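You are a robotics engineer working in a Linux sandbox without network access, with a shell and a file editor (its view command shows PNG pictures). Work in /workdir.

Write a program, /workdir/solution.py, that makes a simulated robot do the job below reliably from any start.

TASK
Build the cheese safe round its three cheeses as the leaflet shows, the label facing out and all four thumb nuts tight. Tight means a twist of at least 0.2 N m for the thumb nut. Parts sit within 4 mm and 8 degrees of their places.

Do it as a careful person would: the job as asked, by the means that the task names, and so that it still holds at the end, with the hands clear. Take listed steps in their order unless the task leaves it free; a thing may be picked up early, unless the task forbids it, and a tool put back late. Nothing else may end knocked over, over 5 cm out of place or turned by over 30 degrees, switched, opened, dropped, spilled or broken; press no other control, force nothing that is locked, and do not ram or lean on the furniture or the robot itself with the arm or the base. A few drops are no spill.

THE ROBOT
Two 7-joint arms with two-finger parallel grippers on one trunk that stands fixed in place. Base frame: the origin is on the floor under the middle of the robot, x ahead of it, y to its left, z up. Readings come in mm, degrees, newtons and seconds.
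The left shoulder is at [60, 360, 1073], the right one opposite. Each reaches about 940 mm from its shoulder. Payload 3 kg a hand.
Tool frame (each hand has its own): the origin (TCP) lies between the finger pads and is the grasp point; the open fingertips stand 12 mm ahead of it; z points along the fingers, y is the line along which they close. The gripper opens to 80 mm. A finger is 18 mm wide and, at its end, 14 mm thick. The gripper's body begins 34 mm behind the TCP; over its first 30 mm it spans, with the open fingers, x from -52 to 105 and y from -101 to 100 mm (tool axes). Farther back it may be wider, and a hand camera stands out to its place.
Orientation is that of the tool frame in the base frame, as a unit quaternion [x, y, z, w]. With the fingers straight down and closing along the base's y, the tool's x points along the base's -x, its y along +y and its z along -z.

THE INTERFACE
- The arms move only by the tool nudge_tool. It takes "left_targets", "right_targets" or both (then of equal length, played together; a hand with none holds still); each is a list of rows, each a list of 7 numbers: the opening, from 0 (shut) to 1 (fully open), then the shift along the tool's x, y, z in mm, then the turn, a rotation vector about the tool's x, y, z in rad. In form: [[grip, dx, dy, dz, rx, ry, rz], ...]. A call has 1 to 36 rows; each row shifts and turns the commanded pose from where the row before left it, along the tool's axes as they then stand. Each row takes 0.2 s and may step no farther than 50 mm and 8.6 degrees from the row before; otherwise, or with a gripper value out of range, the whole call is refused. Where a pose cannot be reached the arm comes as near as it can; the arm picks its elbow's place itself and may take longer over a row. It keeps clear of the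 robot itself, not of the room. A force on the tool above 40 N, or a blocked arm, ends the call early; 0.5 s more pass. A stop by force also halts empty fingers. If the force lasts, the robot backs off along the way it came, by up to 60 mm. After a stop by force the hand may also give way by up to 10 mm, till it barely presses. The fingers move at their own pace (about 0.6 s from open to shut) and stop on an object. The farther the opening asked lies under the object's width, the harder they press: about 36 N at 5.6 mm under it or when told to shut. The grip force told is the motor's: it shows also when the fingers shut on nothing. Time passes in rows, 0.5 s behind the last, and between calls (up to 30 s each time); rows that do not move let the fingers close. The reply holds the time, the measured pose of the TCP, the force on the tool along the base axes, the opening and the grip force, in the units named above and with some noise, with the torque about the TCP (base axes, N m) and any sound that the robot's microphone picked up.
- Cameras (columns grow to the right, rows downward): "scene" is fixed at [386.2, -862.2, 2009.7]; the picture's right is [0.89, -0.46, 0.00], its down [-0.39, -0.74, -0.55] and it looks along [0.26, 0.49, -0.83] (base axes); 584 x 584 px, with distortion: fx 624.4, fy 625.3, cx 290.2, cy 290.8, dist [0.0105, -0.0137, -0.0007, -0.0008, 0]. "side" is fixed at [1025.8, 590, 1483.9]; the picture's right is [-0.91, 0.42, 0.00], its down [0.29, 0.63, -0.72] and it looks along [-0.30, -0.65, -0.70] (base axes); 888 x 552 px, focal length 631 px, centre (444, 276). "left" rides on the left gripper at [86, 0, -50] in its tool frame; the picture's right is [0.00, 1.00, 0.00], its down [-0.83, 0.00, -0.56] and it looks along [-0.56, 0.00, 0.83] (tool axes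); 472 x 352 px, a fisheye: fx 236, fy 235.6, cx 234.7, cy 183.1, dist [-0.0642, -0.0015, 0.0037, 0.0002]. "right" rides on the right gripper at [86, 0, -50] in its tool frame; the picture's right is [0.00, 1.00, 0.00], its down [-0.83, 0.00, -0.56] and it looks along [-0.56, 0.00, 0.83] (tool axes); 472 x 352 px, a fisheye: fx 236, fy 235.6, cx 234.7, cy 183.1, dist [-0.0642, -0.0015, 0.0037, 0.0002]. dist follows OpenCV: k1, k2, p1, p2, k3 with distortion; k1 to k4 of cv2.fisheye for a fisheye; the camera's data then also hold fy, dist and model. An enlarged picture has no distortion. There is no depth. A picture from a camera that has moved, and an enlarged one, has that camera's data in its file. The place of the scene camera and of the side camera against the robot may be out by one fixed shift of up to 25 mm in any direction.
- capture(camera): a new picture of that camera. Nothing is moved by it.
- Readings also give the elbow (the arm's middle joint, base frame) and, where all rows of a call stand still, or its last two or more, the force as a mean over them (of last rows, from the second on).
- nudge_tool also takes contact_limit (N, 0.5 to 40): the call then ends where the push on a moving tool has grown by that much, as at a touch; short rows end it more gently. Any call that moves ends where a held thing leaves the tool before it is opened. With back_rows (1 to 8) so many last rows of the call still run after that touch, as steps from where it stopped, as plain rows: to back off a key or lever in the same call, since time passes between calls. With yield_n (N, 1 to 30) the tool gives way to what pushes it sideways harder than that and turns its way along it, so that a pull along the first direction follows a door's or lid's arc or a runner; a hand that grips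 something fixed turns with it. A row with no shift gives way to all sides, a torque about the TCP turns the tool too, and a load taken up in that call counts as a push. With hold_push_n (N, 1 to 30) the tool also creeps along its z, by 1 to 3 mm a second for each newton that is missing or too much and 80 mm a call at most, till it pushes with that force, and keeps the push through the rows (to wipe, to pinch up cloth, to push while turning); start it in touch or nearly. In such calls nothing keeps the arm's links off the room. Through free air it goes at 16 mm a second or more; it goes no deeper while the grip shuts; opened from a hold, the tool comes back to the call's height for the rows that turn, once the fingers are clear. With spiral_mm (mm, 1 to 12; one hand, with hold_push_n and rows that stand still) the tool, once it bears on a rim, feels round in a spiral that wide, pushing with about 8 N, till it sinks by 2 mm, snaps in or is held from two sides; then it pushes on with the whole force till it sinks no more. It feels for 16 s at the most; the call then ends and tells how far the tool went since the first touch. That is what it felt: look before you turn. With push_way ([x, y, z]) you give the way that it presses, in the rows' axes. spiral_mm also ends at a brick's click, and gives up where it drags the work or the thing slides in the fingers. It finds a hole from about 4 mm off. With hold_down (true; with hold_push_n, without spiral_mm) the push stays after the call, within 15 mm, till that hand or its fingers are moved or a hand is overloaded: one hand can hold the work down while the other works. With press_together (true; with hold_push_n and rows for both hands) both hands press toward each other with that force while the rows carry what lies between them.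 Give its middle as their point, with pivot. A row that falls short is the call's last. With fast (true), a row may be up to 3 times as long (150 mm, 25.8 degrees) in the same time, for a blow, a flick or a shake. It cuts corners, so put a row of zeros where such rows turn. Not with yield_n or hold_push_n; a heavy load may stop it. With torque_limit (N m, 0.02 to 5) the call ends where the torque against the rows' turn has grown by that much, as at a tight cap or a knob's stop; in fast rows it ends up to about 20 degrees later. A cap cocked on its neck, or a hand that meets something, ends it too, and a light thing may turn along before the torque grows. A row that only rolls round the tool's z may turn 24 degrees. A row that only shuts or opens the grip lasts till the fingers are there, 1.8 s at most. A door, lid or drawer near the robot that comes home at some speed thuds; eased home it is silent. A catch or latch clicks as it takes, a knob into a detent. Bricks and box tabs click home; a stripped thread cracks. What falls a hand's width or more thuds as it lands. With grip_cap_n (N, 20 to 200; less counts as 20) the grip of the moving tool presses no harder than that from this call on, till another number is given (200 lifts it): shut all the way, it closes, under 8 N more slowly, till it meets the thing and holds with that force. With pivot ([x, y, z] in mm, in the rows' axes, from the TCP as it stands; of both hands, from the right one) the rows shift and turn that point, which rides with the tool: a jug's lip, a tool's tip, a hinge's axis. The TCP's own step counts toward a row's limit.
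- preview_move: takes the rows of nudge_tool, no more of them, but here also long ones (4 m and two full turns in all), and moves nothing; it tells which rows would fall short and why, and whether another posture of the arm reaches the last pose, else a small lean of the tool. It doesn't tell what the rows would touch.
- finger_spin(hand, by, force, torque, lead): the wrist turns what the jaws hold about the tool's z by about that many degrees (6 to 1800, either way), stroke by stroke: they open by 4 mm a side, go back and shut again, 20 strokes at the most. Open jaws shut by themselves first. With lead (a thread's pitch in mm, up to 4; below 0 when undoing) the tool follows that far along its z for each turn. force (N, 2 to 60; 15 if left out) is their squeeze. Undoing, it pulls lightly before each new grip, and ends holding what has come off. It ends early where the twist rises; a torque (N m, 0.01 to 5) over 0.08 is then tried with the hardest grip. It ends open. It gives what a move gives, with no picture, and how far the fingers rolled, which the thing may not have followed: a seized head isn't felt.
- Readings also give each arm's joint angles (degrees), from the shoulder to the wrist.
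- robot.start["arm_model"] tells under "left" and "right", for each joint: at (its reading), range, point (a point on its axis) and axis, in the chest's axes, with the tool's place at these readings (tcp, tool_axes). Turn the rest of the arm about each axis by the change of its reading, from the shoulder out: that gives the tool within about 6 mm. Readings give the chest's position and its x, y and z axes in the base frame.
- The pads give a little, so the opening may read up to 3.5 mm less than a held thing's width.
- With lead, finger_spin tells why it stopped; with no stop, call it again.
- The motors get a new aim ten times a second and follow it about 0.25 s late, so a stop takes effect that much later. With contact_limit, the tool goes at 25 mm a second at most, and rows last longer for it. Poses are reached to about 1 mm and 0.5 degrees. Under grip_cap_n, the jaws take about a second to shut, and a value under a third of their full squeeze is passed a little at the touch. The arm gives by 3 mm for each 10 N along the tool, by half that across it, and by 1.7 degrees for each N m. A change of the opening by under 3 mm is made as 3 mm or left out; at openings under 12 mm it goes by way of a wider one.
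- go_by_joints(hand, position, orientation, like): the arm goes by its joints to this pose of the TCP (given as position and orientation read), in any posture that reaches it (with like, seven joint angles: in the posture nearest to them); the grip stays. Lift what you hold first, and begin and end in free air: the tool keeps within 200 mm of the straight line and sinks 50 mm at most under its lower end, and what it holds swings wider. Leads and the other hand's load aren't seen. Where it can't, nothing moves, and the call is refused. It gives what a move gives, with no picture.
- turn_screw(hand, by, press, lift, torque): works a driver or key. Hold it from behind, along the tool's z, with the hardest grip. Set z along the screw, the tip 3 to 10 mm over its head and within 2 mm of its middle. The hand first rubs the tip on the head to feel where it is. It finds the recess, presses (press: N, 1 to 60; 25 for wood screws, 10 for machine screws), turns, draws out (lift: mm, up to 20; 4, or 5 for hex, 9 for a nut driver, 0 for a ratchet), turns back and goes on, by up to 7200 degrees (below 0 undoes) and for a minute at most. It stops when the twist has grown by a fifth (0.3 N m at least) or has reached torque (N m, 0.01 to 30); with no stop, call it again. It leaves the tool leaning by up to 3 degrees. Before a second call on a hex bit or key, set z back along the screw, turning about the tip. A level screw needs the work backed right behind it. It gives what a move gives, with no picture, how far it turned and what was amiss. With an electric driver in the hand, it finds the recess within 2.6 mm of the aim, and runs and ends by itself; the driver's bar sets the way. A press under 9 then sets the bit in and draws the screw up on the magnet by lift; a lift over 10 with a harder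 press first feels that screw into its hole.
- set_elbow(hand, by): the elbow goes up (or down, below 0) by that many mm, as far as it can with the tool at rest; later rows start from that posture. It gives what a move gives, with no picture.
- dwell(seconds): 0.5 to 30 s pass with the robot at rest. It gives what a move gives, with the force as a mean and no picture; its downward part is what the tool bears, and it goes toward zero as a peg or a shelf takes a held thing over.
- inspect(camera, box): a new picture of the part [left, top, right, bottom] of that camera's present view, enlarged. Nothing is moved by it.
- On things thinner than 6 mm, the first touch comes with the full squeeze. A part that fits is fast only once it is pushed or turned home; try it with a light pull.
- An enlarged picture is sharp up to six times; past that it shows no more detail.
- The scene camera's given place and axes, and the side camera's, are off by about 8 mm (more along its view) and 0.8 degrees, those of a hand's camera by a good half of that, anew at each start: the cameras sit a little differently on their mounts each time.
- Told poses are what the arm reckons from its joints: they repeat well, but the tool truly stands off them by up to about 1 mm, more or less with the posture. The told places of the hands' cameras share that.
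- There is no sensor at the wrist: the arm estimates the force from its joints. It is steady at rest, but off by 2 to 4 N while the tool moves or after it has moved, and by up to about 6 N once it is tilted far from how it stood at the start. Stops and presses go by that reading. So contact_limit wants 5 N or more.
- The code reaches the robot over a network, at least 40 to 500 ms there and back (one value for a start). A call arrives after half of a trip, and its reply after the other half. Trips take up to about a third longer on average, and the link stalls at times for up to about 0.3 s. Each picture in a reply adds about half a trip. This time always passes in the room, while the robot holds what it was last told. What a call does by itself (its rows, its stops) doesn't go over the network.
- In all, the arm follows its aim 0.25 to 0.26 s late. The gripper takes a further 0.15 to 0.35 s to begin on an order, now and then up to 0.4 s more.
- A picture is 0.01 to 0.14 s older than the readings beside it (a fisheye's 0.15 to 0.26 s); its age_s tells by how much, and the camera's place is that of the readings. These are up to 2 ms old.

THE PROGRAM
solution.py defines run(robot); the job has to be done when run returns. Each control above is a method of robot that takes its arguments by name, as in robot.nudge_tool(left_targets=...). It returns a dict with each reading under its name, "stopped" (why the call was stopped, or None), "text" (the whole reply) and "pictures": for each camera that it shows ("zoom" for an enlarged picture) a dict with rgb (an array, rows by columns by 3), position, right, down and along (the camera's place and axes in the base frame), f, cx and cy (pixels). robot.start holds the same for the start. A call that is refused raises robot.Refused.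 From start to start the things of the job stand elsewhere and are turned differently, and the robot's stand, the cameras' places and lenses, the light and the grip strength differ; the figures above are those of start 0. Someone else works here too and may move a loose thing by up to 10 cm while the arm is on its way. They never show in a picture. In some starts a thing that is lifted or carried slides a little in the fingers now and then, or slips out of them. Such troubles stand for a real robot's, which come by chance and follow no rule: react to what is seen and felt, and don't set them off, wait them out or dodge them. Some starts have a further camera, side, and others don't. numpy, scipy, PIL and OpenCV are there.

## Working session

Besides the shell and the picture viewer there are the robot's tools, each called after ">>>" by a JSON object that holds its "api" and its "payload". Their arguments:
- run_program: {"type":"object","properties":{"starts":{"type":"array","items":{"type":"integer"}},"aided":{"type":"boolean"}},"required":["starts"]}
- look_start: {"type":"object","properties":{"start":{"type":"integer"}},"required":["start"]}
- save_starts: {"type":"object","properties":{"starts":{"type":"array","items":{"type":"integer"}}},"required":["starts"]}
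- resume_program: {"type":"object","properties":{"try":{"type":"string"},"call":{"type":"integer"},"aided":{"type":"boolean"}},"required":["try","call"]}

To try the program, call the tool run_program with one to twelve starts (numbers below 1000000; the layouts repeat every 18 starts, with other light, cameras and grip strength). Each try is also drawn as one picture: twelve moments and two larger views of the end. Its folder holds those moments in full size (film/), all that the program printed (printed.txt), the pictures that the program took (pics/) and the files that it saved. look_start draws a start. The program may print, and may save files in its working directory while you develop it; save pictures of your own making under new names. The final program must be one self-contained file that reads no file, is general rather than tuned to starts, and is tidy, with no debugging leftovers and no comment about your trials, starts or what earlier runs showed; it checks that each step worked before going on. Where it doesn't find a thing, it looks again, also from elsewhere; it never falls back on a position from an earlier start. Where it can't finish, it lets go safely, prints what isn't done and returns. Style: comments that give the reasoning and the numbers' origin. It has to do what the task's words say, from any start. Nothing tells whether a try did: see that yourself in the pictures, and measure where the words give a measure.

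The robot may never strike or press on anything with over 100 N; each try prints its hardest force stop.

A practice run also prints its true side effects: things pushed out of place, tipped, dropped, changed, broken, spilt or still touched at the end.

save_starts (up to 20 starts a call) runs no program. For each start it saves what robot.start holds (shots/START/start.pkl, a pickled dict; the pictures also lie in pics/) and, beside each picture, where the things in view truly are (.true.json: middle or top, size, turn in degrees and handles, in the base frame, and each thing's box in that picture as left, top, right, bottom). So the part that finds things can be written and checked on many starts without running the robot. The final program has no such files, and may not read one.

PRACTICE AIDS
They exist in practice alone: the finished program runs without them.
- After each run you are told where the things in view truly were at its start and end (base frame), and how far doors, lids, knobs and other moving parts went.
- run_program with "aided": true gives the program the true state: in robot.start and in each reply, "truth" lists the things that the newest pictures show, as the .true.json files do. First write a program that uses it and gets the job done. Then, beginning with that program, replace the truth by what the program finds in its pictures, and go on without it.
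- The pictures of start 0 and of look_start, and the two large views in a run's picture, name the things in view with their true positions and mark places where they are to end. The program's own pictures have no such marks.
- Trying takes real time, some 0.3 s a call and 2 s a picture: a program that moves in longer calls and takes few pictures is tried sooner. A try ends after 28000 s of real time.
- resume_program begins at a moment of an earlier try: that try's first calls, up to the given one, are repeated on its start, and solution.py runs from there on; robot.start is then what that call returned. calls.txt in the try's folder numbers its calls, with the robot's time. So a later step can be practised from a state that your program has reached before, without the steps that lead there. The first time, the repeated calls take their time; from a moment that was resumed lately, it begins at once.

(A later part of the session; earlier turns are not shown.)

```bash
cd /workdir; cat dev/vision.py
```

```text
# ----------------------------------------------------------------------------
# Pictures, and fitting the parts' edges to them
# ----------------------------------------------------------------------------

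def nominal_mount():
    """The hand camera's frame (right, down, along) in the tool frame."""
    c, s = np.cos(np.radians(34.2)), np.sin(np.radians(34.2))
    return frame((86, 0, -50), np.array([[0, 1, 0], [-c, 0, -s], [-s, 0, c]]).T)


def spread(x, y, z, rx, ry, rz):
    """Standard deviations of a step, given in mm and degrees."""
    return np.r_[x, y, z, np.radians([rx, ry, rz])]


# How far a pose may be from the guess. A standing thing is free in its plane;
# a held one can sink and swing between the pads (tool axes).
STANDING = spread(10, 10, 0.3, 0.1, 0.1, 10)
STANDING_ROUND = spread(10, 10, 0.3, 0.1, 0.1, 0.01)
PROPPED = spread(10, 10, 6, 6, 6, 10)
LEANING = spread(4, 4, 4, 4, 4, 4)
GRIPPED = spread(0.4, 0.5, 4, 0.4, 5, 0.4)
SWUNG = spread(0.1, 0.5, 0.1, 0.4, 5, 0.4)
SEATED = spread(3, 3, 3, 1, 1, 3)
GRIPPED_ROUND = spread(2, 0.7, 3, 0.5, 3, 0.01)
SUNK = spread(0.01, 0.7, 3, 0.01, 0.01, 0.01)   # of a nut the fingers leave too little in view to tell more
ACROSS_PADS = spread(0.01, 0.7, 0.01, 0.8, 0.01, 0.5)
IN_SOCKET = spread(3, 3, 0.5, 0.1, 0.1, 2)
HELD_OUT = spread(10, 1.5, 6, 0.7, 5, 0.7)      # a panel in the other hand, in its own axes
UNBOUND = spread(20, 20, 10, 2, 2, 10)
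MOUNT_ERROR = spread(5, 5, 5, 0.6, 0.6, 0.6)        # as the robot's description gives it
ARM_ERROR = spread(0.3, 0.3, 0.3, 0.06, 0.06, 0.06)  # told against true pose, view by view


def told_pose(picture):
    return frame(picture["position"], np.column_stack([picture["right"], picture["down"], picture["along"]]))


class Camera:
    def __init__(self, hand, picture, tool):
        self.hand = hand
        self.lens = {key: value for key, value in picture.items() if key != "rgb"}
        self.told_mount = inverse(tool) @ told_pose(picture)
        self.mount = nominal_mount()    # the true one, once calibrated
        self.table_tone = None      # the table's colour in it, as a white balance


def to_pixels(lens, points):
    """Project points that are given in the camera's frame."""
    x, y, z = points.T
    if lens.get("model") == "fisheye":
        radius = np.maximum(np.hypot(x, y), 1e-9)
        angle = np.minimum(np.arctan2(radius, z), 1.6)
        scale = angle * np.polyval(np.r_[np.array(lens["dist"])[::-1], 1.0], angle ** 2) / radius
    else:
        scale = 1 / np.maximum(z, 1e-3)
    return np.column_stack([lens["cx"] + lens["f"] * scale * x,
                            lens["cy"] + lens.get("fy", lens["f"]) * scale * y])


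def blocked(eye, points, boxes):
    """Which lines of sight from the eye to the points pass through one of the boxes?"""
    if not len(boxes) or not len(points):
        return np.zeros(len(points), bool)
    rays = points - eye
    rays = np.where(np.abs(rays) < 1e-9, 1e-9, rays)[:, None]
    a, b = (boxes[:, 0] - eye) / rays, (boxes[:, 1] - eye) / rays
    enter, leave = np.minimum(a, b).max(2), np.maximum(a, b).min(2)
    return ((enter < leave) & (enter < 1) & (leave > 0)).any(1)


def grown(boxes, by):
    return boxes + np.array([[-by], [by]])


class View:
    """One picture of a hand camera. The arm creeps by half a millimetre after
    a move, so the tool's pose is taken from the picture's own data."""

    def __init__(self, picture, camera, opening):
        self.lens = {key: value for key, value in picture.items() if key != "rgb"}
        self.rgb = cv2.GaussianBlur(picture["rgb"].astype(np.float32), (0, 0), 0.7)
        self.camera, self.tool = camera, told_pose(picture) @ inverse(camera.told_mount)
        self.error = np.eye(4)      # how far the tool truly stood off its told pose
        boxes = hand_boxes(opening)
        self.fingers = grown(np.r_[boxes[:1], boxes[-6:]], 1.0)

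    def eye(self):
        return self.tool @ self.error @ self.camera.mount

    def seen_pose(self, part):
        """The part's pose in the camera's frame."""
        if part.hand == self.camera.hand:
            return inverse(self.camera.mount) @ part.pose
        return inverse(self.eye()) @ part.pose

    def shows(self, points):
        """Which points (camera frame) lie in the picture and clear of the hand?"""
        pixels = to_pixels(self.lens, points)
        height, width = self.rgb.shape[:2]
        good = (points[:, 2] > 5) & (pixels > 3).all(1) & (pixels < (width - 4, height - 4)).all(1)
        # The lens gives a round picture, 60 degrees to each side.
        good &= points[:, 2] > np.cos(np.radians(57)) * np.linalg.norm(points, axis=1)
        mount = self.camera.mount
        good[good] = ~blocked(mount[:3, 3], apply(mount, points[good]), self.fingers)
        return good

    def usable(self, pixels):
        """Which pixels show the room rather than the hand or the lens's black corners?"""
        mask = np.zeros(self.rgb.shape[:2], np.uint8)
        mask[3:-3, 3:-3] = 1
        if self.lens.get("model") == "fisheye":
            rows, columns = np.indices(mask.shape)
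            mask &= np.hypot(columns - self.lens["cx"], rows - self.lens["cy"]) < 0.93 * self.lens["f"]
        for low, high in self.fingers:
            seen = apply(inverse(self.camera.mount), lattice(low, high, 12))
            outline = to_pixels(self.lens, seen[seen[:, 2] > 8]).astype(np.int32)
            cv2.fillConvexPoly(mask, cv2.convexHull(outline), 0)
        pixels = pixels.astype(np.float32)
        return cv2.remap(mask, pixels[..., 0], pixels[..., 1], cv2.INTER_NEAREST)

    def colours(self, pixels):
        pixels = np.asarray(pixels, np.float32)
        return cv2.remap(self.rgb, pixels[..., 0], pixels[..., 1], cv2.INTER_LINEAR,
                         borderMode=cv2.BORDER_REPLICATE)


def step_jacobian(points, gradients):
    """How gradient . point changes with a small step of the points' frame."""
    return np.hstack([gradients, np.cross(points, gradients)])


class Trace:
    """The edge points of one part that one view can show, and how strong an
    edge the picture has at each distance across them."""

    def __init__(self, view, part, others, reach):
        self.view, self.part = view, part
        pose = view.seen_pose(part)
        eye = inverse(pose)[:3, 3]
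        points, directions = part.shape.seen_from(eye)
        keep = view.shows(apply(pose, points))
        keep[keep] = ~blocked(eye, points[keep], grown(part.shape.boxes, -0.35))
        for other in others:
            if other is not part and keep.any():
                into = inverse(view.seen_pose(other))
                keep[keep] = ~blocked(into[:3, 3], apply(into @ pose, points[keep]), other.shape.bulk)
        rays = points - eye
        keep &= np.linalg.norm(np.cross(rays, directions), axis=1) > 0.2 * np.linalg.norm(rays, axis=1)
        self.points, directions = points[keep], directions[keep]
        self.count = len(self.points)
        if not self.count:
            return
        seen = apply(pose, self.points)
        self.pixels = to_pixels(view.lens, seen)
        tangents = to_pixels(view.lens, apply(pose, self.points + 0.1 * directions)) - self.pixels
        tangents /= np.linalg.norm(tangents, axis=1)[:, None]
        self.normals = tangents[:, ::-1] * (1, -1)
        self.scale = view.lens["f"] / np.linalg.norm(seen, axis=1)      # pixels per mm
        width = int(min(reach * np.median(self.scale), 90)) + 3
        self.pitch = 0.5 if width < 25 else 1.0
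        offsets = np.arange(-width, width + 0.1, self.pitch)
        across = self.pixels[:, None] + offsets[None, :, None] * self.normals[:, None]
        profile = sum(view.colours(across + k * tangents[:, None]) for k in (-1.5, 0, 1.5)) / 3
        # Contrast per pixel against the brightness there, so that shade and exposure don't count.
        change = np.linalg.norm(profile[:, 2:] - profile[:, :-2], axis=2) / (2 * self.pitch)
        self.strength = change / (np.linalg.norm(profile[:, 1:-1], axis=2) + 30)
        self.offsets = offsets[1:-1]

    def pick_edges(self, reach):
        """Take the likeliest edge within about `reach` mm of each point."""
        s, rows = self.strength, np.arange(self.count)
        peak = np.zeros_like(s)
        peak[:, 1:-1] = (s[:, 1:-1] >= s[:, 2:]) & (s[:, 1:-1] > s[:, :-2])
        self.window = np.maximum(reach * self.scale, 1.5)
        nearness = np.exp(-(self.offsets / self.window[:, None]) ** 2)
        best = np.argmax(peak * np.sqrt(s) * nearness, 1).clip(1, s.shape[1] - 2)
        before, at, after = s[rows, best - 1], s[rows, best], s[rows, best + 1]
        offset = self.offsets[best] + 0.5 * self.pitch * (before - after) / np.minimum(before - 2 * at + after, -1e-9)
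        self.weight = peak[rows, best] * np.clip((at - 0.008) / 0.03, 0, 1)
        self.found = self.pixels + offset.clip(-99, 99)[:, None] * self.normals

    def linearise(self):
        """Misfit in pixels, and its change with steps of the part, the mount and the tool."""
        view, part = self.view, self.part
        pose = view.seen_pose(part)
        seen = apply(pose, self.points)
        pixels = to_pixels(view.lens, seen)
        gradients = np.column_stack([((to_pixels(view.lens, seen + 0.01 * axis) - pixels) * self.normals).sum(1)
                                     for axis in np.eye(3)]) / 0.01
        mount = view.camera.mount
        in_tool = step_jacobian(apply(mount, seen), gradients @ mount[:3, :3].T)
        if part.hand == view.camera.hand:
            by_part, by_tool = in_tool, 0 * in_tool
        else:
            into = inverse(step_axes(part, part.pose)) @ part.pose @ inverse(pose)
            by_part, by_tool = step_jacobian(apply(into, seen), gradients @ into[:3, :3].T), -in_tool
        misfit = ((pixels - self.found) * self.normals).sum(1)
        return misfit, by_part, -step_jacobian(seen, gradients), by_tool


def step_axes(part, pose):
    """Steps of a held part are taken in the tool's axes, those of others in level axes that turn with them."""
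    return np.eye(4) if part.hand else placed(*apply(pose, part.shape.middle)[:2], pose[2, 3], yaw_of(pose))


def stepped(part, pose, step):
    axes = step_axes(part, pose)
    return axes @ from_step(step) @ inverse(axes) @ pose


def solve(traces, priors, calibrate=False):
    """Robust least squares over the parts' poses, each view's arm error and,
    on request, the cameras' mounts. priors: {part: (guess, spread)}."""
    views = list(dict.fromkeys(t.view for t in traces))
    cameras = list(dict.fromkeys(v.camera for v in views)) if calibrate else []
    from_several_places = any(gap(view.tool, views[0].tool)[0] > 3 for view in views)
    unknowns = list(priors) + (views if from_several_places else []) + cameras
    slot = {u: slice(6 * i, 6 * i + 6) for i, u in enumerate(unknowns)}
    for _ in range(4):
        normal, right = np.zeros((6 * len(unknowns),) * 2), np.zeros(6 * len(unknowns))
        for unknown, s in slot.items():
            if unknown in priors:
                guess, sigma = priors[unknown]
                axes = step_axes(unknown, guess)
                off = inverse(axes) @ unknown.pose @ inverse(guess) @ axes
            elif unknown in views:
                off, sigma = unknown.error, ARM_ERROR
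            else:
                off, sigma = inverse(nominal_mount()) @ unknown.mount, MOUNT_ERROR
            normal[s, s] += np.diag(sigma ** -2)
            right[s] -= to_step(off) / sigma ** 2
        for trace in traces:
            misfit, *jacobians = trace.linearise()
            # Neighbouring points share their errors, so each counts as rather uncertain.
            noise = np.hypot(0.5, 0.4 * trace.scale)
            weight = trace.weight / (noise ** 2 * (1 + (2.5 * misfit / trace.window) ** 2) ** 2)
            blocks = [(slot[u], j) for u, j in zip((trace.part, trace.view.camera, trace.view), jacobians) if u in slot]
            for s, j in blocks:
                right[s] -= j.T @ (weight * misfit)
                for t, k in blocks:
                    normal[s, t] += j.T @ (weight[:, None] * k)
        step = np.linalg.solve(normal, right)
        for unknown, s in slot.items():
            if unknown in priors:
                unknown.pose = stepped(unknown, unknown.pose, step[s])
            elif unknown in views:
                unknown.error = unknown.error @ from_step(step[s])
            else:
                unknown.mount = unknown.mount @ from_step(step[s])


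def traces_of(views, parts, others, reach):
    traces = [Trace(view, part, others, 2 * reach) for view in views for part in parts]
    traces = [t for t in traces if t.count >= 8]
    for trace in traces:
        trace.pick_edges(reach)
    return traces


def snap(part, views, others, sigma, reach):
    """Try a grid of steps in the part's three freest directions and take the
    one that lays most of its edges on edges of the pictures."""
    traces = traces_of(views, [part], others, reach)
    if not traces:
        return
    by_part = [t.linearise()[1] for t in traces]
    motion = np.sqrt(np.mean(np.vstack([j / t.scale[:, None] for j, t in zip(by_part, traces)]) ** 2, 0))
    free = np.argsort(-motion * sigma)[:3]
    limit = np.minimum(0.7 * reach / np.maximum(motion[free], 1e-9), 2.5 * sigma[free])
    counts = np.clip(np.ceil(9 * limit * motion[free] / (0.7 * reach)), 0, 9).astype(int)
    grid = np.stack(np.meshgrid(*[np.linspace(-m, m, 2 * n + 1) for m, n in zip(limit, counts)]), -1).reshape(-1, 3)
    score, total = np.zeros(len(grid)), 0
    for trace, jacobian in zip(traces, by_part):
        some = slice(None, None, 1 + trace.count // 250)
        blur = max(1, int(0.1 * reach * np.median(trace.scale) / trace.pitch))
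        strength = trace.strength[some] / (trace.strength[some] + 0.04)
        strength = cv2.blur(cv2.dilate(strength, np.ones((1, 2 * (blur // 2) + 1))), (2 * blur + 1, 1))
        index = (grid @ jacobian[some][:, free].T - trace.offsets[0]) / trace.pitch
        index = np.rint(index).astype(int).clip(0, strength.shape[1] - 1)
        score += strength[np.arange(len(strength)), index].sum(1)
        total += len(strength)
    step = np.zeros(6)
    step[free] = grid[np.argmax(score / total - 0.01 * ((grid / limit) ** 2).sum(1))]
    part.pose = stepped(part, part.pose, step)


def support(traces, part):
    """The share of the part's visible edge points that lie on an edge of the pictures."""
    hits = [t.weight * (np.abs(t.linearise()[0]) < np.maximum(0.5 * t.scale, 0.7)) for t in traces if t.part is part]
    return float(np.mean(np.concatenate(hits))) if hits else 0.0


FROM_AFAR = (3, 2, 1.2, 0.8, 0.6)   # mm within which edges are taken, round by round, after a rough guess


def fit(views, freedoms, others=(), reach=6.0, widths=(1.5, 0.8, 0.6)):
    """Fit parts ({part: spread}) that lie within `reach` mm of their poses. Returns each part's support."""
    others = list(dict.fromkeys([*others, *freedoms]))
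    priors = {part: (part.pose, sigma) for part, sigma in freedoms.items()}
    for part, sigma in freedoms.items():
        for width in (reach, reach / 3):
            if width >= 2:
                snap(part, views, others, sigma, width)
    for width in widths:
        traces = traces_of(views, freedoms, others, width)
        solve(traces, priors)
    return {part: support(traces, part) for part in freedoms}


def fit_held(view, part, sigma, others):
    """Fit a part in the fingers. It may have sunk and swung since the last look, so several
    guesses are tried; the one that it hasn't moved wins a close call. Returns the support."""
    last, best, most = part.pose, part.pose, 0.0
    for swing in (0, -2, 2, -4, 4, -6, 6, -9, 9) if sigma[4] > 0.01 else (0,):
        for sink in np.arange(0, 15, 3.5) if sigma[2] > 1 else (0,):
            part.pose = shift(z=sink) @ turn("y", swing) @ last
            found = fit([view], {part: sigma}, others, reach=0, widths=(2.5, 1.2, 0.6))[part]
            if found > most + 0.02:
                best, most = part.pose, found
        if most > 0.93:
            break
    part.pose = best
    return most


class EndFace:
    """A panel held by its top rail shows the camera little but one end face, as a narrow
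    strip. Edge fitting can't tell there how it has sunk or swung. The shades along
    the strip's middle can: they give the angles of its foot, the rail's joint and its top."""

    PITCH = 0.05
    ANGLES = np.arange(3.0, 58.0, PITCH)    # from the tool's z, towards the fingers

    def __init__(self, view, panel):
        self.eye, self.pose = view.camera.mount[:3, 3], panel.pose
        self.end = panel.shape.high[0] * np.sign(panel.pose[0, 0])
        eye, angles = apply(inverse(panel.pose), self.eye), np.radians(self.ANGLES)
        rays = np.column_stack([-np.sin(angles), 0 * angles, np.cos(angles)]) @ panel.pose[:3, :3]
        to_end = (self.end - eye[0]) / rays[:, 0]
        lengths = np.maximum(np.where(to_end > 0, to_end, np.inf).clip(0, 190), (PANEL_HEIGHT - eye[2]) / rays[:, 2])
        middle = (eye + rays * lengths[:, None]) * (1, 0, 1)
        pixels = np.array([to_pixels(view.lens, apply(view.seen_pose(panel), middle + (0, y, 0)))
                           for y in np.linspace(-1.2, 1.2, 9)])
        self.shade = np.log(view.colours(pixels).mean(0) + 15)
        self.slope = gaussian_filter1d(self.shade, 3, axis=0, order=1) / self.PITCH

    def angle(self, pose, height):
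        x, _, z = apply(pose, (self.end, 0, height)) - self.eye
        return np.degrees(np.arctan2(-x, z))

    def foot(self):
        """Walk down the plain stile to the first change of shade by 15 % that lasts
        for 0.8 degrees. The lower rail's joint, just before it, is half as wide."""
        start = np.searchsorted(self.ANGLES, self.angle(self.pose, 0) + 11)
        for i in range(start, 20, -1):
            plain = np.median(self.shade[i + 6:i + 50], axis=0)
            if np.linalg.norm(self.shade[i - 16:i] - plain, axis=1).min() > 0.15:
                near = slice(i - 6, i + 8)
                return self.ANGLES[near][np.linalg.norm(self.slope[near], axis=1).argmax()]
        return None

    def measured_pose(self):
        """For each sink the foot's angle gives the swing; the right sink lays the top and the joint on lines."""
        foot = self.foot()
        if foot is None:
            return None
        lines = gaussian_filter1d(np.linalg.norm(self.slope, axis=1), 4)
        best, most = None, 0.0
        for sink in np.arange(-6, 16, 0.1):
            swings = np.array([-15, -5, 0, 5, 15])
            feet = [self.angle(shift(z=sink) @ turn("y", swing) @ self.pose, 0) for swing in swings]
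            pose = shift(z=sink) @ turn("y", np.interp(-foot, -np.array(feet), swings)) @ self.pose
            score = np.sqrt(np.interp([self.angle(pose, PANEL_HEIGHT), self.angle(pose, RAIL)], self.ANGLES, lines)).sum()
            if score > most:
                best, most = pose, score
        return best

    def moved_since(self, earlier):
        """By how many degrees the top and the joint have moved in the picture; the foot may be hidden."""
        low, high = np.searchsorted(self.ANGLES, [self.angle(self.pose, RAIL) - 1.5, self.angle(self.pose, PANEL_HEIGHT) + 1.5])
        shifts = np.arange(-60, 61)
        return self.PITCH * abs(shifts[np.argmax([(earlier.slope[low:high] * np.roll(self.slope, n, 0)[low:high]).sum() for n in shifts])])


def shows_label(view, panel):
    """The label, 60 mm long, is white on the blue top rail. So on its
    face the rail's middle is at least half as red again as its ends."""
    pose = view.seen_pose(panel)
    side = np.sign(inverse(pose)[1, 3])
    middle, ends = (view.colours(to_pixels(view.lens, apply(pose, points))[None])[0, :, 0].mean()
                    for xs in (range(-24, 25, 3), (-46, -42, -38, 38, 42, 46))
                    for points in [[(x, 3 * side, RAIL + z) for x in xs for z in (4, 7, 10)]])
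    return middle > 1.5 * ends


def label_side(view, panel):
    """The sign of y on the panel's labelled face."""
    return np.sign(inverse(view.seen_pose(panel))[1, 3]) * (1 if shows_label(view, panel) else -1)
```

```bash
cd /workdir; cat dev/finder.py
```

```text
# ----------------------------------------------------------------------------
# Finding parts whose places are not known
# ----------------------------------------------------------------------------

# Tone and its spread for each material, measured against the table's tone in
# the same camera, which cancels that camera's colour cast and brightness.
COLOURS = {
    "table": ((0.0, 0.0, 0.0), (0.07, 0.07, 0.9)),
    "wood": ((0.35, -0.19, -0.03), (0.07, 0.1, 0.4)),
    "pale wood": ((0.27, -0.07, 0.36), (0.08, 0.09, 0.4)),
    "cream": ((0.14, 0.11, 0.47), (0.08, 0.08, 0.35)),
    "blue": ((-0.15, 0.31, 0.0), (0.13, 0.15, 0.5)),
    "brass": ((0.32, -0.85, 0.0), (0.2, 0.4, 0.9)),
    "white": ((0.12, 0.19, 0.62), (0.09, 0.1, 0.3)),
    "grey": ((0.11, 0.21, -0.05), (0.07, 0.08, 0.3)),
    "orange": ((0.45, -0.36, 0.26), (0.09, 0.11, 0.3)),
    "dark": ((0.11, 0.24, -0.6), (0.08, 0.1, 0.35)),
}


def tone(rgb):
    """Red against green, blue against green, and green, as logarithms."""
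    red, green, blue = np.moveaxis(np.log(rgb + 4), -1, 0)
    return np.stack([red - green, blue - green, green], -1)


def learn_table_tone(view):
    """The table's tone is the commonest one where the table lies in the picture."""
    seen = apply(inverse(view.eye()), lattice((*TABLE_AREA[0], TABLE), (*TABLE_AREA[1], TABLE), 12))
    tones = tone(view.colours(to_pixels(view.lens, seen[view.shows(seen)])[None])[0])
    alike = np.linalg.norm(tones[:, None, :2] - tones[None, ::10, :2], axis=2) < 0.04
    view.camera.table_tone = np.median(tones[alike[:, alike.sum(0).argmax()]], 0)


def likeness(view, rgb, colour):
    middle, width = COLOURS[colour]
    # In a bright picture the colour's red may lie beyond what the sensor can show.
    red, blue, green = view.camera.table_tone + middle
    expected = tone(np.minimum(np.exp(green + np.array([red, 0, blue])) - 4, 245))
    return np.exp(-0.5 * (((tone(rgb) - expected) / width) ** 2).sum(-1))


class Overhead:
    """All views laid onto one level plane. What lies in that plane agrees
    between them; what lies above or below it smears."""

    def __init__(self, views, height, low, high, pitch, colour):
        xs, ys = np.arange(low[0], high[0], pitch), np.arange(low[1], high[1], pitch)
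        self.grid = np.stack(np.meshgrid(xs, ys, height, indexing="ij"), -1)[:, :, 0]
        size = self.grid.shape[:2]
        total, self.colour, self.edges = np.full(size, 1e-9), np.zeros(size), np.zeros((8, *size))
        for view in views:
            seen = apply(inverse(view.eye()), self.grid.reshape(-1, 3))
            pixels = to_pixels(view.lens, seen).reshape(*size, 2)
            distance = np.linalg.norm(seen, axis=1).reshape(size)
            # Near and steep views count most.
            weight = view.usable(pixels) * (seen[:, 2].reshape(size) > 5) * (view.eye()[2, 3] - height) / distance ** 4
            weight *= view.lens["f"] * 1e6
            if weight.max() <= 0:
                continue
            rgb = view.colours(pixels)
            shades = cv2.GaussianBlur(np.log(rgb + 15), (0, 0), 0.7)
            by_x, by_y = np.gradient(shades, axis=(0, 1))
            for k, angle in enumerate(np.arange(8) * np.pi / 8):
                across = np.linalg.norm(by_x * np.cos(angle) + by_y * np.sin(angle), axis=2)
                along = np.linalg.norm(by_y * np.cos(angle) - by_x * np.sin(angle), axis=2)
                strength = np.maximum(across - along, 0)
                self.edges[k] += weight * cv2.dilate(strength / (strength + 0.06), np.ones((2, 2)))
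            self.colour += weight * np.sqrt(likeness(view, rgb, colour))
            total += weight
        self.colour, self.edges = (self.colour / total) ** 2, self.edges / total


def top_face(shape, attitude):
    """Height, inner points, rim points and rim headings of the face that a part shows from above."""
    height = shape.top + attitude[2, 3] if tilt_of(attitude) < 1 else apply(attitude, shape.hull)[:, 2].max()
    if shape.is_round:
        headings = np.arange(24) * np.pi / 12
        rim = shape.high[0] * np.column_stack([np.cos(headings), np.sin(headings)])
        return height, np.vstack([0.7 * rim, 0.35 * rim[::2]]), rim, headings
    points, directions = shape.seen_from(1000 * attitude[2, :3])
    points, directions = apply(attitude, points), directions @ attitude[:3, :3].T
    inner = apply(attitude, skin_of(grown(shape.boxes, -2.0), spacing=4.0))
    inner = inner[np.abs(inner[:, 2] + 2 - height) < 0.5, :2]
    inner = inner[np.linalg.norm(inner, axis=1) >= shape.bore]
    level = np.flatnonzero((np.abs(points[:, 2] - height) < 0.5) & (np.abs(directions[:, 2]) < 0.1))
    level = level[::1 + len(level) // 120]
    headings = np.arctan2(directions[level, 1], directions[level, 0]) + np.pi / 2
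    return height, inner[np.linspace(0, len(inner) - 1, 41).astype(int)], points[level, :2], headings


def candidates(views, shape, low, high, count, attitude=np.eye(4)):
    """Likely poses within an area, with their scores, best first: the part's colour inside
    its top face, edges along that face's rim, and other colours round it and in its bore."""
    height, inner, rim, headings = top_face(shape, attitude)
    half = np.abs(rim).max(0)
    radius, pitch = np.linalg.norm(half), 3.0 if half.min() > 30 else 2.0
    ring = along_edges(rectangle(*(half + 7), 0), half.sum() / 8)[0][:, :2]
    border = int((radius + 12) / pitch) + 1
    plane = Overhead(views, TABLE + height, np.subtract(low, border * pitch), np.add(high, border * pitch),
                     pitch, shape.colour)
    width = plane.colour.shape[1]
    colour, edges = plane.colour.ravel(), plane.edges.reshape(8, -1)
    core = 2 * int(half.min() / pitch) + 1
    cells = np.argwhere(cv2.blur(plane.colour, (core, core))[border:-border, border:-border] > 0.15) + border
    cells = cells @ (width, 1)
    yaws = [0.0] if shape.is_round else np.arange(0, shape.period, min(np.degrees(2 * pitch / radius), 10))
    hollow = 1 - colour[cells] if shape.bore else 1.0

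    def at(points, yaw, among):
        return among[:, None] + np.rint(points @ turn("z", yaw)[:2, :2].T / pitch).astype(int) @ (width, 1)

    scores = np.zeros((len(yaws), len(cells)))
    for row, yaw in zip(scores, yaws):
        filled = hollow * colour[at(inner, yaw, cells)].mean(1) * (1 - 0.8 * colour[at(ring, yaw, cells)].mean(1))
        best = np.argsort(-filled)[:1500]
        bins = np.rint((headings + np.radians(yaw)) * 8 / np.pi).astype(int) % 8
        row[best] = filled[best] * edges[bins, at(rim, yaw, cells[best])].mean(1) ** 2
    found, places = [], plane.grid.reshape(-1, 3)[cells, :2]
    while len(found) < count and scores.size and scores.max() > 0.003:
        row, column = np.unravel_index(scores.argmax(), scores.shape)
        pose = placed(*places[column], TABLE, yaws[row])
        found.append((pose @ attitude, scores[row, column]))
        scores[:, (np.abs((places - places[column]) @ pose[:2, :2]) < 0.8 * half + 8).all(1)] = 0
    return found


class Stencil:
    """Scores poses of a panel by its colour alone: that has to show along the middle of its frame,
    and neither on the gauze nor outside. This finds it from farther off than its edges do."""

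    def __init__(self, shape, views):
        rings = [along_edges(rectangle(shape.high[0] - x, PANEL_HEIGHT / 2 - z, 0), 16)[0]
                 for x, z in ((10, 7), (27, 21), (-7, -7))]
        self.points = np.vstack(rings)[:, [0, 2, 1]] + shape.middle
        self.weights = np.concatenate([np.full(len(ring), weight / len(ring))
                                       for ring, weight in zip(rings, (1, -0.5, -0.5))])
        self.maps = {view: cv2.GaussianBlur(np.sqrt(likeness(view, view.rgb, shape.colour)), (0, 0), 1.5)
                     * view.usable(np.indices(view.rgb.shape[1::-1]).T) for view in views}

    def shades(self, points):
        """For each view, how much of the colour it shows at the points."""
        shades = []
        for view, image in self.maps.items():
            pixels = np.rint(to_pixels(view.lens, apply(inverse(view.eye()), points.reshape(-1, 3)))).astype(int)
            shades.append(image[tuple(pixels[:, ::-1].clip(0, np.array(image.shape) - 1).T)])
        return np.reshape(shades, (-1, *points.shape[:-1]))

    def refined(self, pose):
        """Climb to the best pose nearby, by ever smaller random steps (mm and degrees). Returns it and its score."""
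        middle, random = frame(self.points.mean(0)), np.random.default_rng(0)
        for size in (7, 6, 5, 4, 3, 2.5, 2, 1.5, 1, 1):
            steps = np.vstack([np.zeros(6), random.normal(size=(300, 6)) * spread(*[size] * 6)])
            turns = Rotation.from_rotvec(steps[:, 3:]).as_matrix()
            points = apply(pose @ middle, (self.points - middle[:3, 3]) @ turns.swapaxes(1, 2) + steps[:, None, :3])
            scores = np.sort(self.shades(points) @ self.weights, 0)[-3:].mean(0)    # of the three best views
            pose = pose @ middle @ from_step(steps[np.argsort(scores)[-8:]].mean(0)) @ inverse(middle)
        return pose, scores.max()


def panel_places(shape, views, area, others):
    """Likely poses of a panel at any lean, with their scores. The room over the area is cut into cubes of 6 mm,
    each as solid as three views agree on the panel's colour there, and the stencil is tried all over it."""
    stencil, pitch, border = Stencil(shape, views), 6, 20
    low = np.r_[np.subtract(area[0], border * pitch), TABLE - 2 * pitch]
    size = np.r_[np.subtract(area[1], area[0]) // pitch + 2 * border, 42].astype(int)
    cubes = low + pitch * np.moveaxis(np.indices(size), 0, -1)
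    solid = np.sort(stencil.shades(cubes), 0)[-3:].mean(0) ** 2
    for other in others:
        solid[tuple(np.rint((apply(other.pose, other.shape.skin) - low) / pitch).astype(int).clip(0, size - 1).T)] = 0
    solid, cubes, strides = solid.ravel(), cubes.reshape(-1, 3), (size[1] * size[2], size[2], 1)
    feet = np.arange(solid.size).reshape(size)[border:-border, border:-border, 2:9:2].ravel()     # up to 36 mm high
    found, places = [], []
    for lean, yaw in product(range(0, 91, 15), range(0, 360, 10)):
        attitude = shape.resting(turn("z", yaw) @ turn("x", lean))
        offsets = np.rint(apply(attitude, stencil.points) / pitch).astype(int) @ strides
        some = feet[np.argpartition(-solid[feet[:, None] + offsets[stencil.weights > 0][::3]].sum(1), 100)[:100]]
        scores = solid[some[:, None] + offsets] @ stencil.weights
        found += [(frame(cubes[some[i]]) @ attitude, scores[i]) for i in np.argsort(-scores)[:5]]
    for pose, _ in sorted(found, key=lambda pair: -pair[1]):
        if len(places) < 6 and all(np.linalg.norm(apply(pose - other, shape.middle)) > 25 for other in places):
            places.append(pose)
    return [stencil.refined(pose) for pose in places]


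def nearest_turn(pose, yaw, period):
    """The same placing of a part that repeats every `period` degrees, turned as near to `yaw` as it can be."""
    return pose @ turn("z", period * round(wrap(yaw - yaw_of(pose)) / period))


def sighting(view, part):
    """The edges of a board in the view of a camera that may sit far off its told place."""
    best, best_support = None, 0.72
    # A camera that sits higher or lower sees the board smaller or larger.
    for lift in (0, -6, 6, -12, 12, -18, 18):
        for pose, _ in candidates([view], part.shape, part.place[:2] - 50, part.place[:2] + 50, 1, shift(z=lift)):
            seen = Part(part.kind, nearest_turn(pose, yaw_of(part.pose), 180))
            found = fit([view], {seen: UNBOUND}, reach=6, widths=FROM_AFAR)[seen]
            if found > best_support:
                best, best_support = traces_of([view], [seen], [], 0.6)[0], found
                best.part = part
        if best_support > 0.86:
            break
    return best


def calibrate(traces):
    """Find how the cameras sit on the hands from sightings of the base and the
    roof. Returns the sightings that agree with each other."""
    traces = list(traces)
    while traces:
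        priors = {t.part: (t.part.pose, STANDING) for t in traces}
        for window in (300, 30, 3):
            for trace in traces:
                trace.window = window
            solve(traces, priors, calibrate=True)
        worst = max(traces, key=lambda t: np.linalg.norm(t.view.error[:3, 3]))
        if np.linalg.norm(worst.view.error[:3, 3]) < 1.0:    # the arm itself errs by up to 1 mm
            break
        traces.remove(worst)
    return traces


def best_views(part, views, count=3):
    """The views that show the part largest."""
    def size(view):
        seen = apply(view.seen_pose(part), part.shape.skin[::5])
        return (view.shows(seen) * view.lens["f"] ** 0.5 / np.linalg.norm(seen, axis=1) ** 2).sum()
    return sorted(views, key=size)[-count:]


def overlaps(part, others):
    """Does it take up room that others have? The box round a turned body has empty corners, 0.3 radii deep; the
    lie of a part that has toppled or is propped up is known to about 4 mm. The base is solid only under its recess."""
    shape = part.shape
    depth = 1 + 0.3 * shape.high[0] if shape.is_round else 4.0 if tilt_of(part.pose) > 3 else 2.5
    spared = 6 if isinstance(shape, FlatPanel) else 0   # points where it leans on something
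    for other in others:
        for points, inset in (other.shape.skin, 0), (other.shape.core, 3):
            solid = points[points[:, 2] < FLOOR - 2] if other.kind == "base" else points
            distances = box_distances(apply(inverse(part.pose) @ other.pose, solid), shape.bulk)
            if other.kind != "stand" and (distances < inset - depth).sum() > spared:
                return True
    return False


def ground_at(place, others):
    """The height of the highest flat thing at a place."""
    heights = [TABLE]
    for other in others:
        spot = apply(inverse(other.pose), place)[:2]
        heights += [other.place[2] + (STAND_FLOOR if other.kind == "stand" else high[2])
                    for low, high in other.shape.boxes if ((low[:2] < spot) & (spot < high[:2])).all()]
    return max(heights)


def ways_to_rest(guess, others):
    """Poses in which a part may rest about there, level or propped up by something, each with its freedom.
    A loose fit finds edges more easily, so it comes with a margin by which it has to be better."""
    shape, yaw, ground = guess.shape, yaw_of(guess.pose), ground_at(guess.middle, others)
    if isinstance(shape, FlatPanel):    # its lean is roughly known
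        poses = [guess.pose, raised(guess.pose, TABLE - apply(guess.pose, shape.hull)[:, 2].min())]
        if tilt_of(guess.pose) < 15:
            poses.append(placed(*guess.middle[:2], TABLE, yaw))
        if tilt_of(guess.pose) > 60 and guess.kind == "short panel":    # it is easily mistaken by a quarter turn
            poses.append(guess.pose @ frame(shape.middle) @ turn("y", 90) @ frame(-shape.middle))
        return [(pose, LEANING, 0) for pose in poses]
    if shape.is_round:
        level = [np.eye(4), turn("x", 180)]
        propped = [np.eye(4)] + [turn("z", heading) @ turn("x", 100) for heading in range(0, 360, 30)]
    else:
        quarters = 4 if shape.bore else 1       # a post's grooves are easily mistaken
        level = [turn("z", 90 * quarter) @ turn("x", 90 * guess.has_fallen) for quarter in range(quarters)]
        propped = [turn(axis, degrees) @ lie for lie in level[:2] for axis in "xy" for degrees in (-20, -8, 8, 20)]
    # Over the base, a part may also have dropped into its seat or be caught on the rods.
    seats = TABLE + np.array([FLOOR, EAVES, ROD_TOP - 6, ROD_TOP]) if max(ground, guess.place[2]) > TABLE + 15 else []
    if guess.kind in PANELS:    # it can't stand on anything high
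        ground, seats = min(ground, TABLE + DECK), []
    return [(placed(*guess.middle[:2], height, yaw) @ shape.resting(attitude), sigma, margin)
            for attitudes, heights, sigma, margin in ((level, {TABLE, ground, *seats}, STANDING, 0),
                                                      (propped, {TABLE, ground}, PROPPED, 0.08))
            for attitude, height in product(attitudes, heights)]


def make_out(guess, views, others, cargo):
    """Fit a part in each way in which it may rest. Returns the best fit and its
    support. The cargo is what is built on the part and hides some of it."""
    shape, fits = guess.shape, []
    reach = 4 if isinstance(shape, FlatPanel) else 8 if shape.is_round else 14
    for pose, sigma, margin in ways_to_rest(guess, others):
        part = Part(guess.kind, pose, shape=shape)
        hiding = others + [Part(each.kind, pose @ each.seat) for each in cargo]
        support = fit(views, {part: sigma}, hiding, reach, FROM_AFAR)[part]
        if apply(part.pose, shape.hull)[:, 2].min() > TABLE - 6 and not overlaps(part, others):
            fits.append((part, support - margin))
    return max(fits, key=lambda found: found[1], default=(guess, 0.0))


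def likely_places(part, views, area, others, cargo):
    """Where a missing part may be, standing or toppled, likeliest first."""
    kind = part.kind
    ways = [(SHAPES[kind], np.eye(4))]
    if kind == "post":
        ways.append((TOPPLED[kind], TOPPLED[kind].resting(turn("x", 90))))
    heights = {0, 16, 16 * min(round((part.place[2] - TABLE) / 16), 10)}    # no higher than the rods
    found = [(Part(kind, pose, shape=shape), score) for (shape, attitude), height in product(ways, heights)
             for pose, score in candidates(views, shape, *area, 7, raised(attitude, height))]
    if kind in PANELS:          # these come first; other things score up to about 0.3
        found += [(Part(kind, pose, shape=TOPPLED[kind]), 1 + score)
                  for pose, score in panel_places(SHAPES[kind], views, area, others) if score > 0.3]
    if not part.has_fallen:     # right below, in its slot or seat, it hardly stands out
        found.append((Part(kind, placed(*part.place, yaw_of(part.pose))), 0.2))
    tried = [other for other in others if other.kind == kind]
    for guess, _ in sorted(found, key=lambda pair: -pair[1])[:24]:
        if not any(np.linalg.norm((guess.middle - other.middle)[:2]) < 10 and guess.shape is other.shape
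                   for other in tried):
            tried.append(guess)
            guess, support = make_out(guess, best_views(guess, views), others, cargo)
            if support > 0.4:
                yield guess


def bluntness(views, panel):
    """A panel's two lower corners are cut off by 3 mm: right in them, the colour isn't that of the wood farther in."""
    changes = []
    for view, end in product(views, (-1, 1)):
        pose = view.seen_pose(panel)
        face = 3 * np.sign(inverse(pose)[1, 3])
        pair = apply(pose, [(end * (panel.shape.high[0] - inward), face, inward) for inward in (0.8, 4)])
        if view.shows(pair).all():
            corner, wood = np.log(view.colours(to_pixels(view.lens, pair)[None])[0] + 15)
            changes.append(np.linalg.norm(corner - wood))
    return np.mean(changes or [0.5])


def oriented(found, last, views):
    """The outline doesn't tell a part's front, so it counts as having turned as little as can be since its
    last pose. A panel that lies has its foot at the blunter corners, a post at the end nearer to where that was."""
    if found.shape is SHAPES[found.kind] or found.kind in PANELS and tilt_of(found.pose) < 60:
        return nearest_turn(found.pose, yaw_of(last), found.shape.period)
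    ends = found.pose, found.pose @ shift(z=found.shape.high[2]) @ turn("y", 180)
    if found.kind in PANELS:
        return max(ends, key=lambda end: bluntness(views, Part(found.kind, end)))
    return min(ends, key=lambda end: gap(end, last)[0])
```

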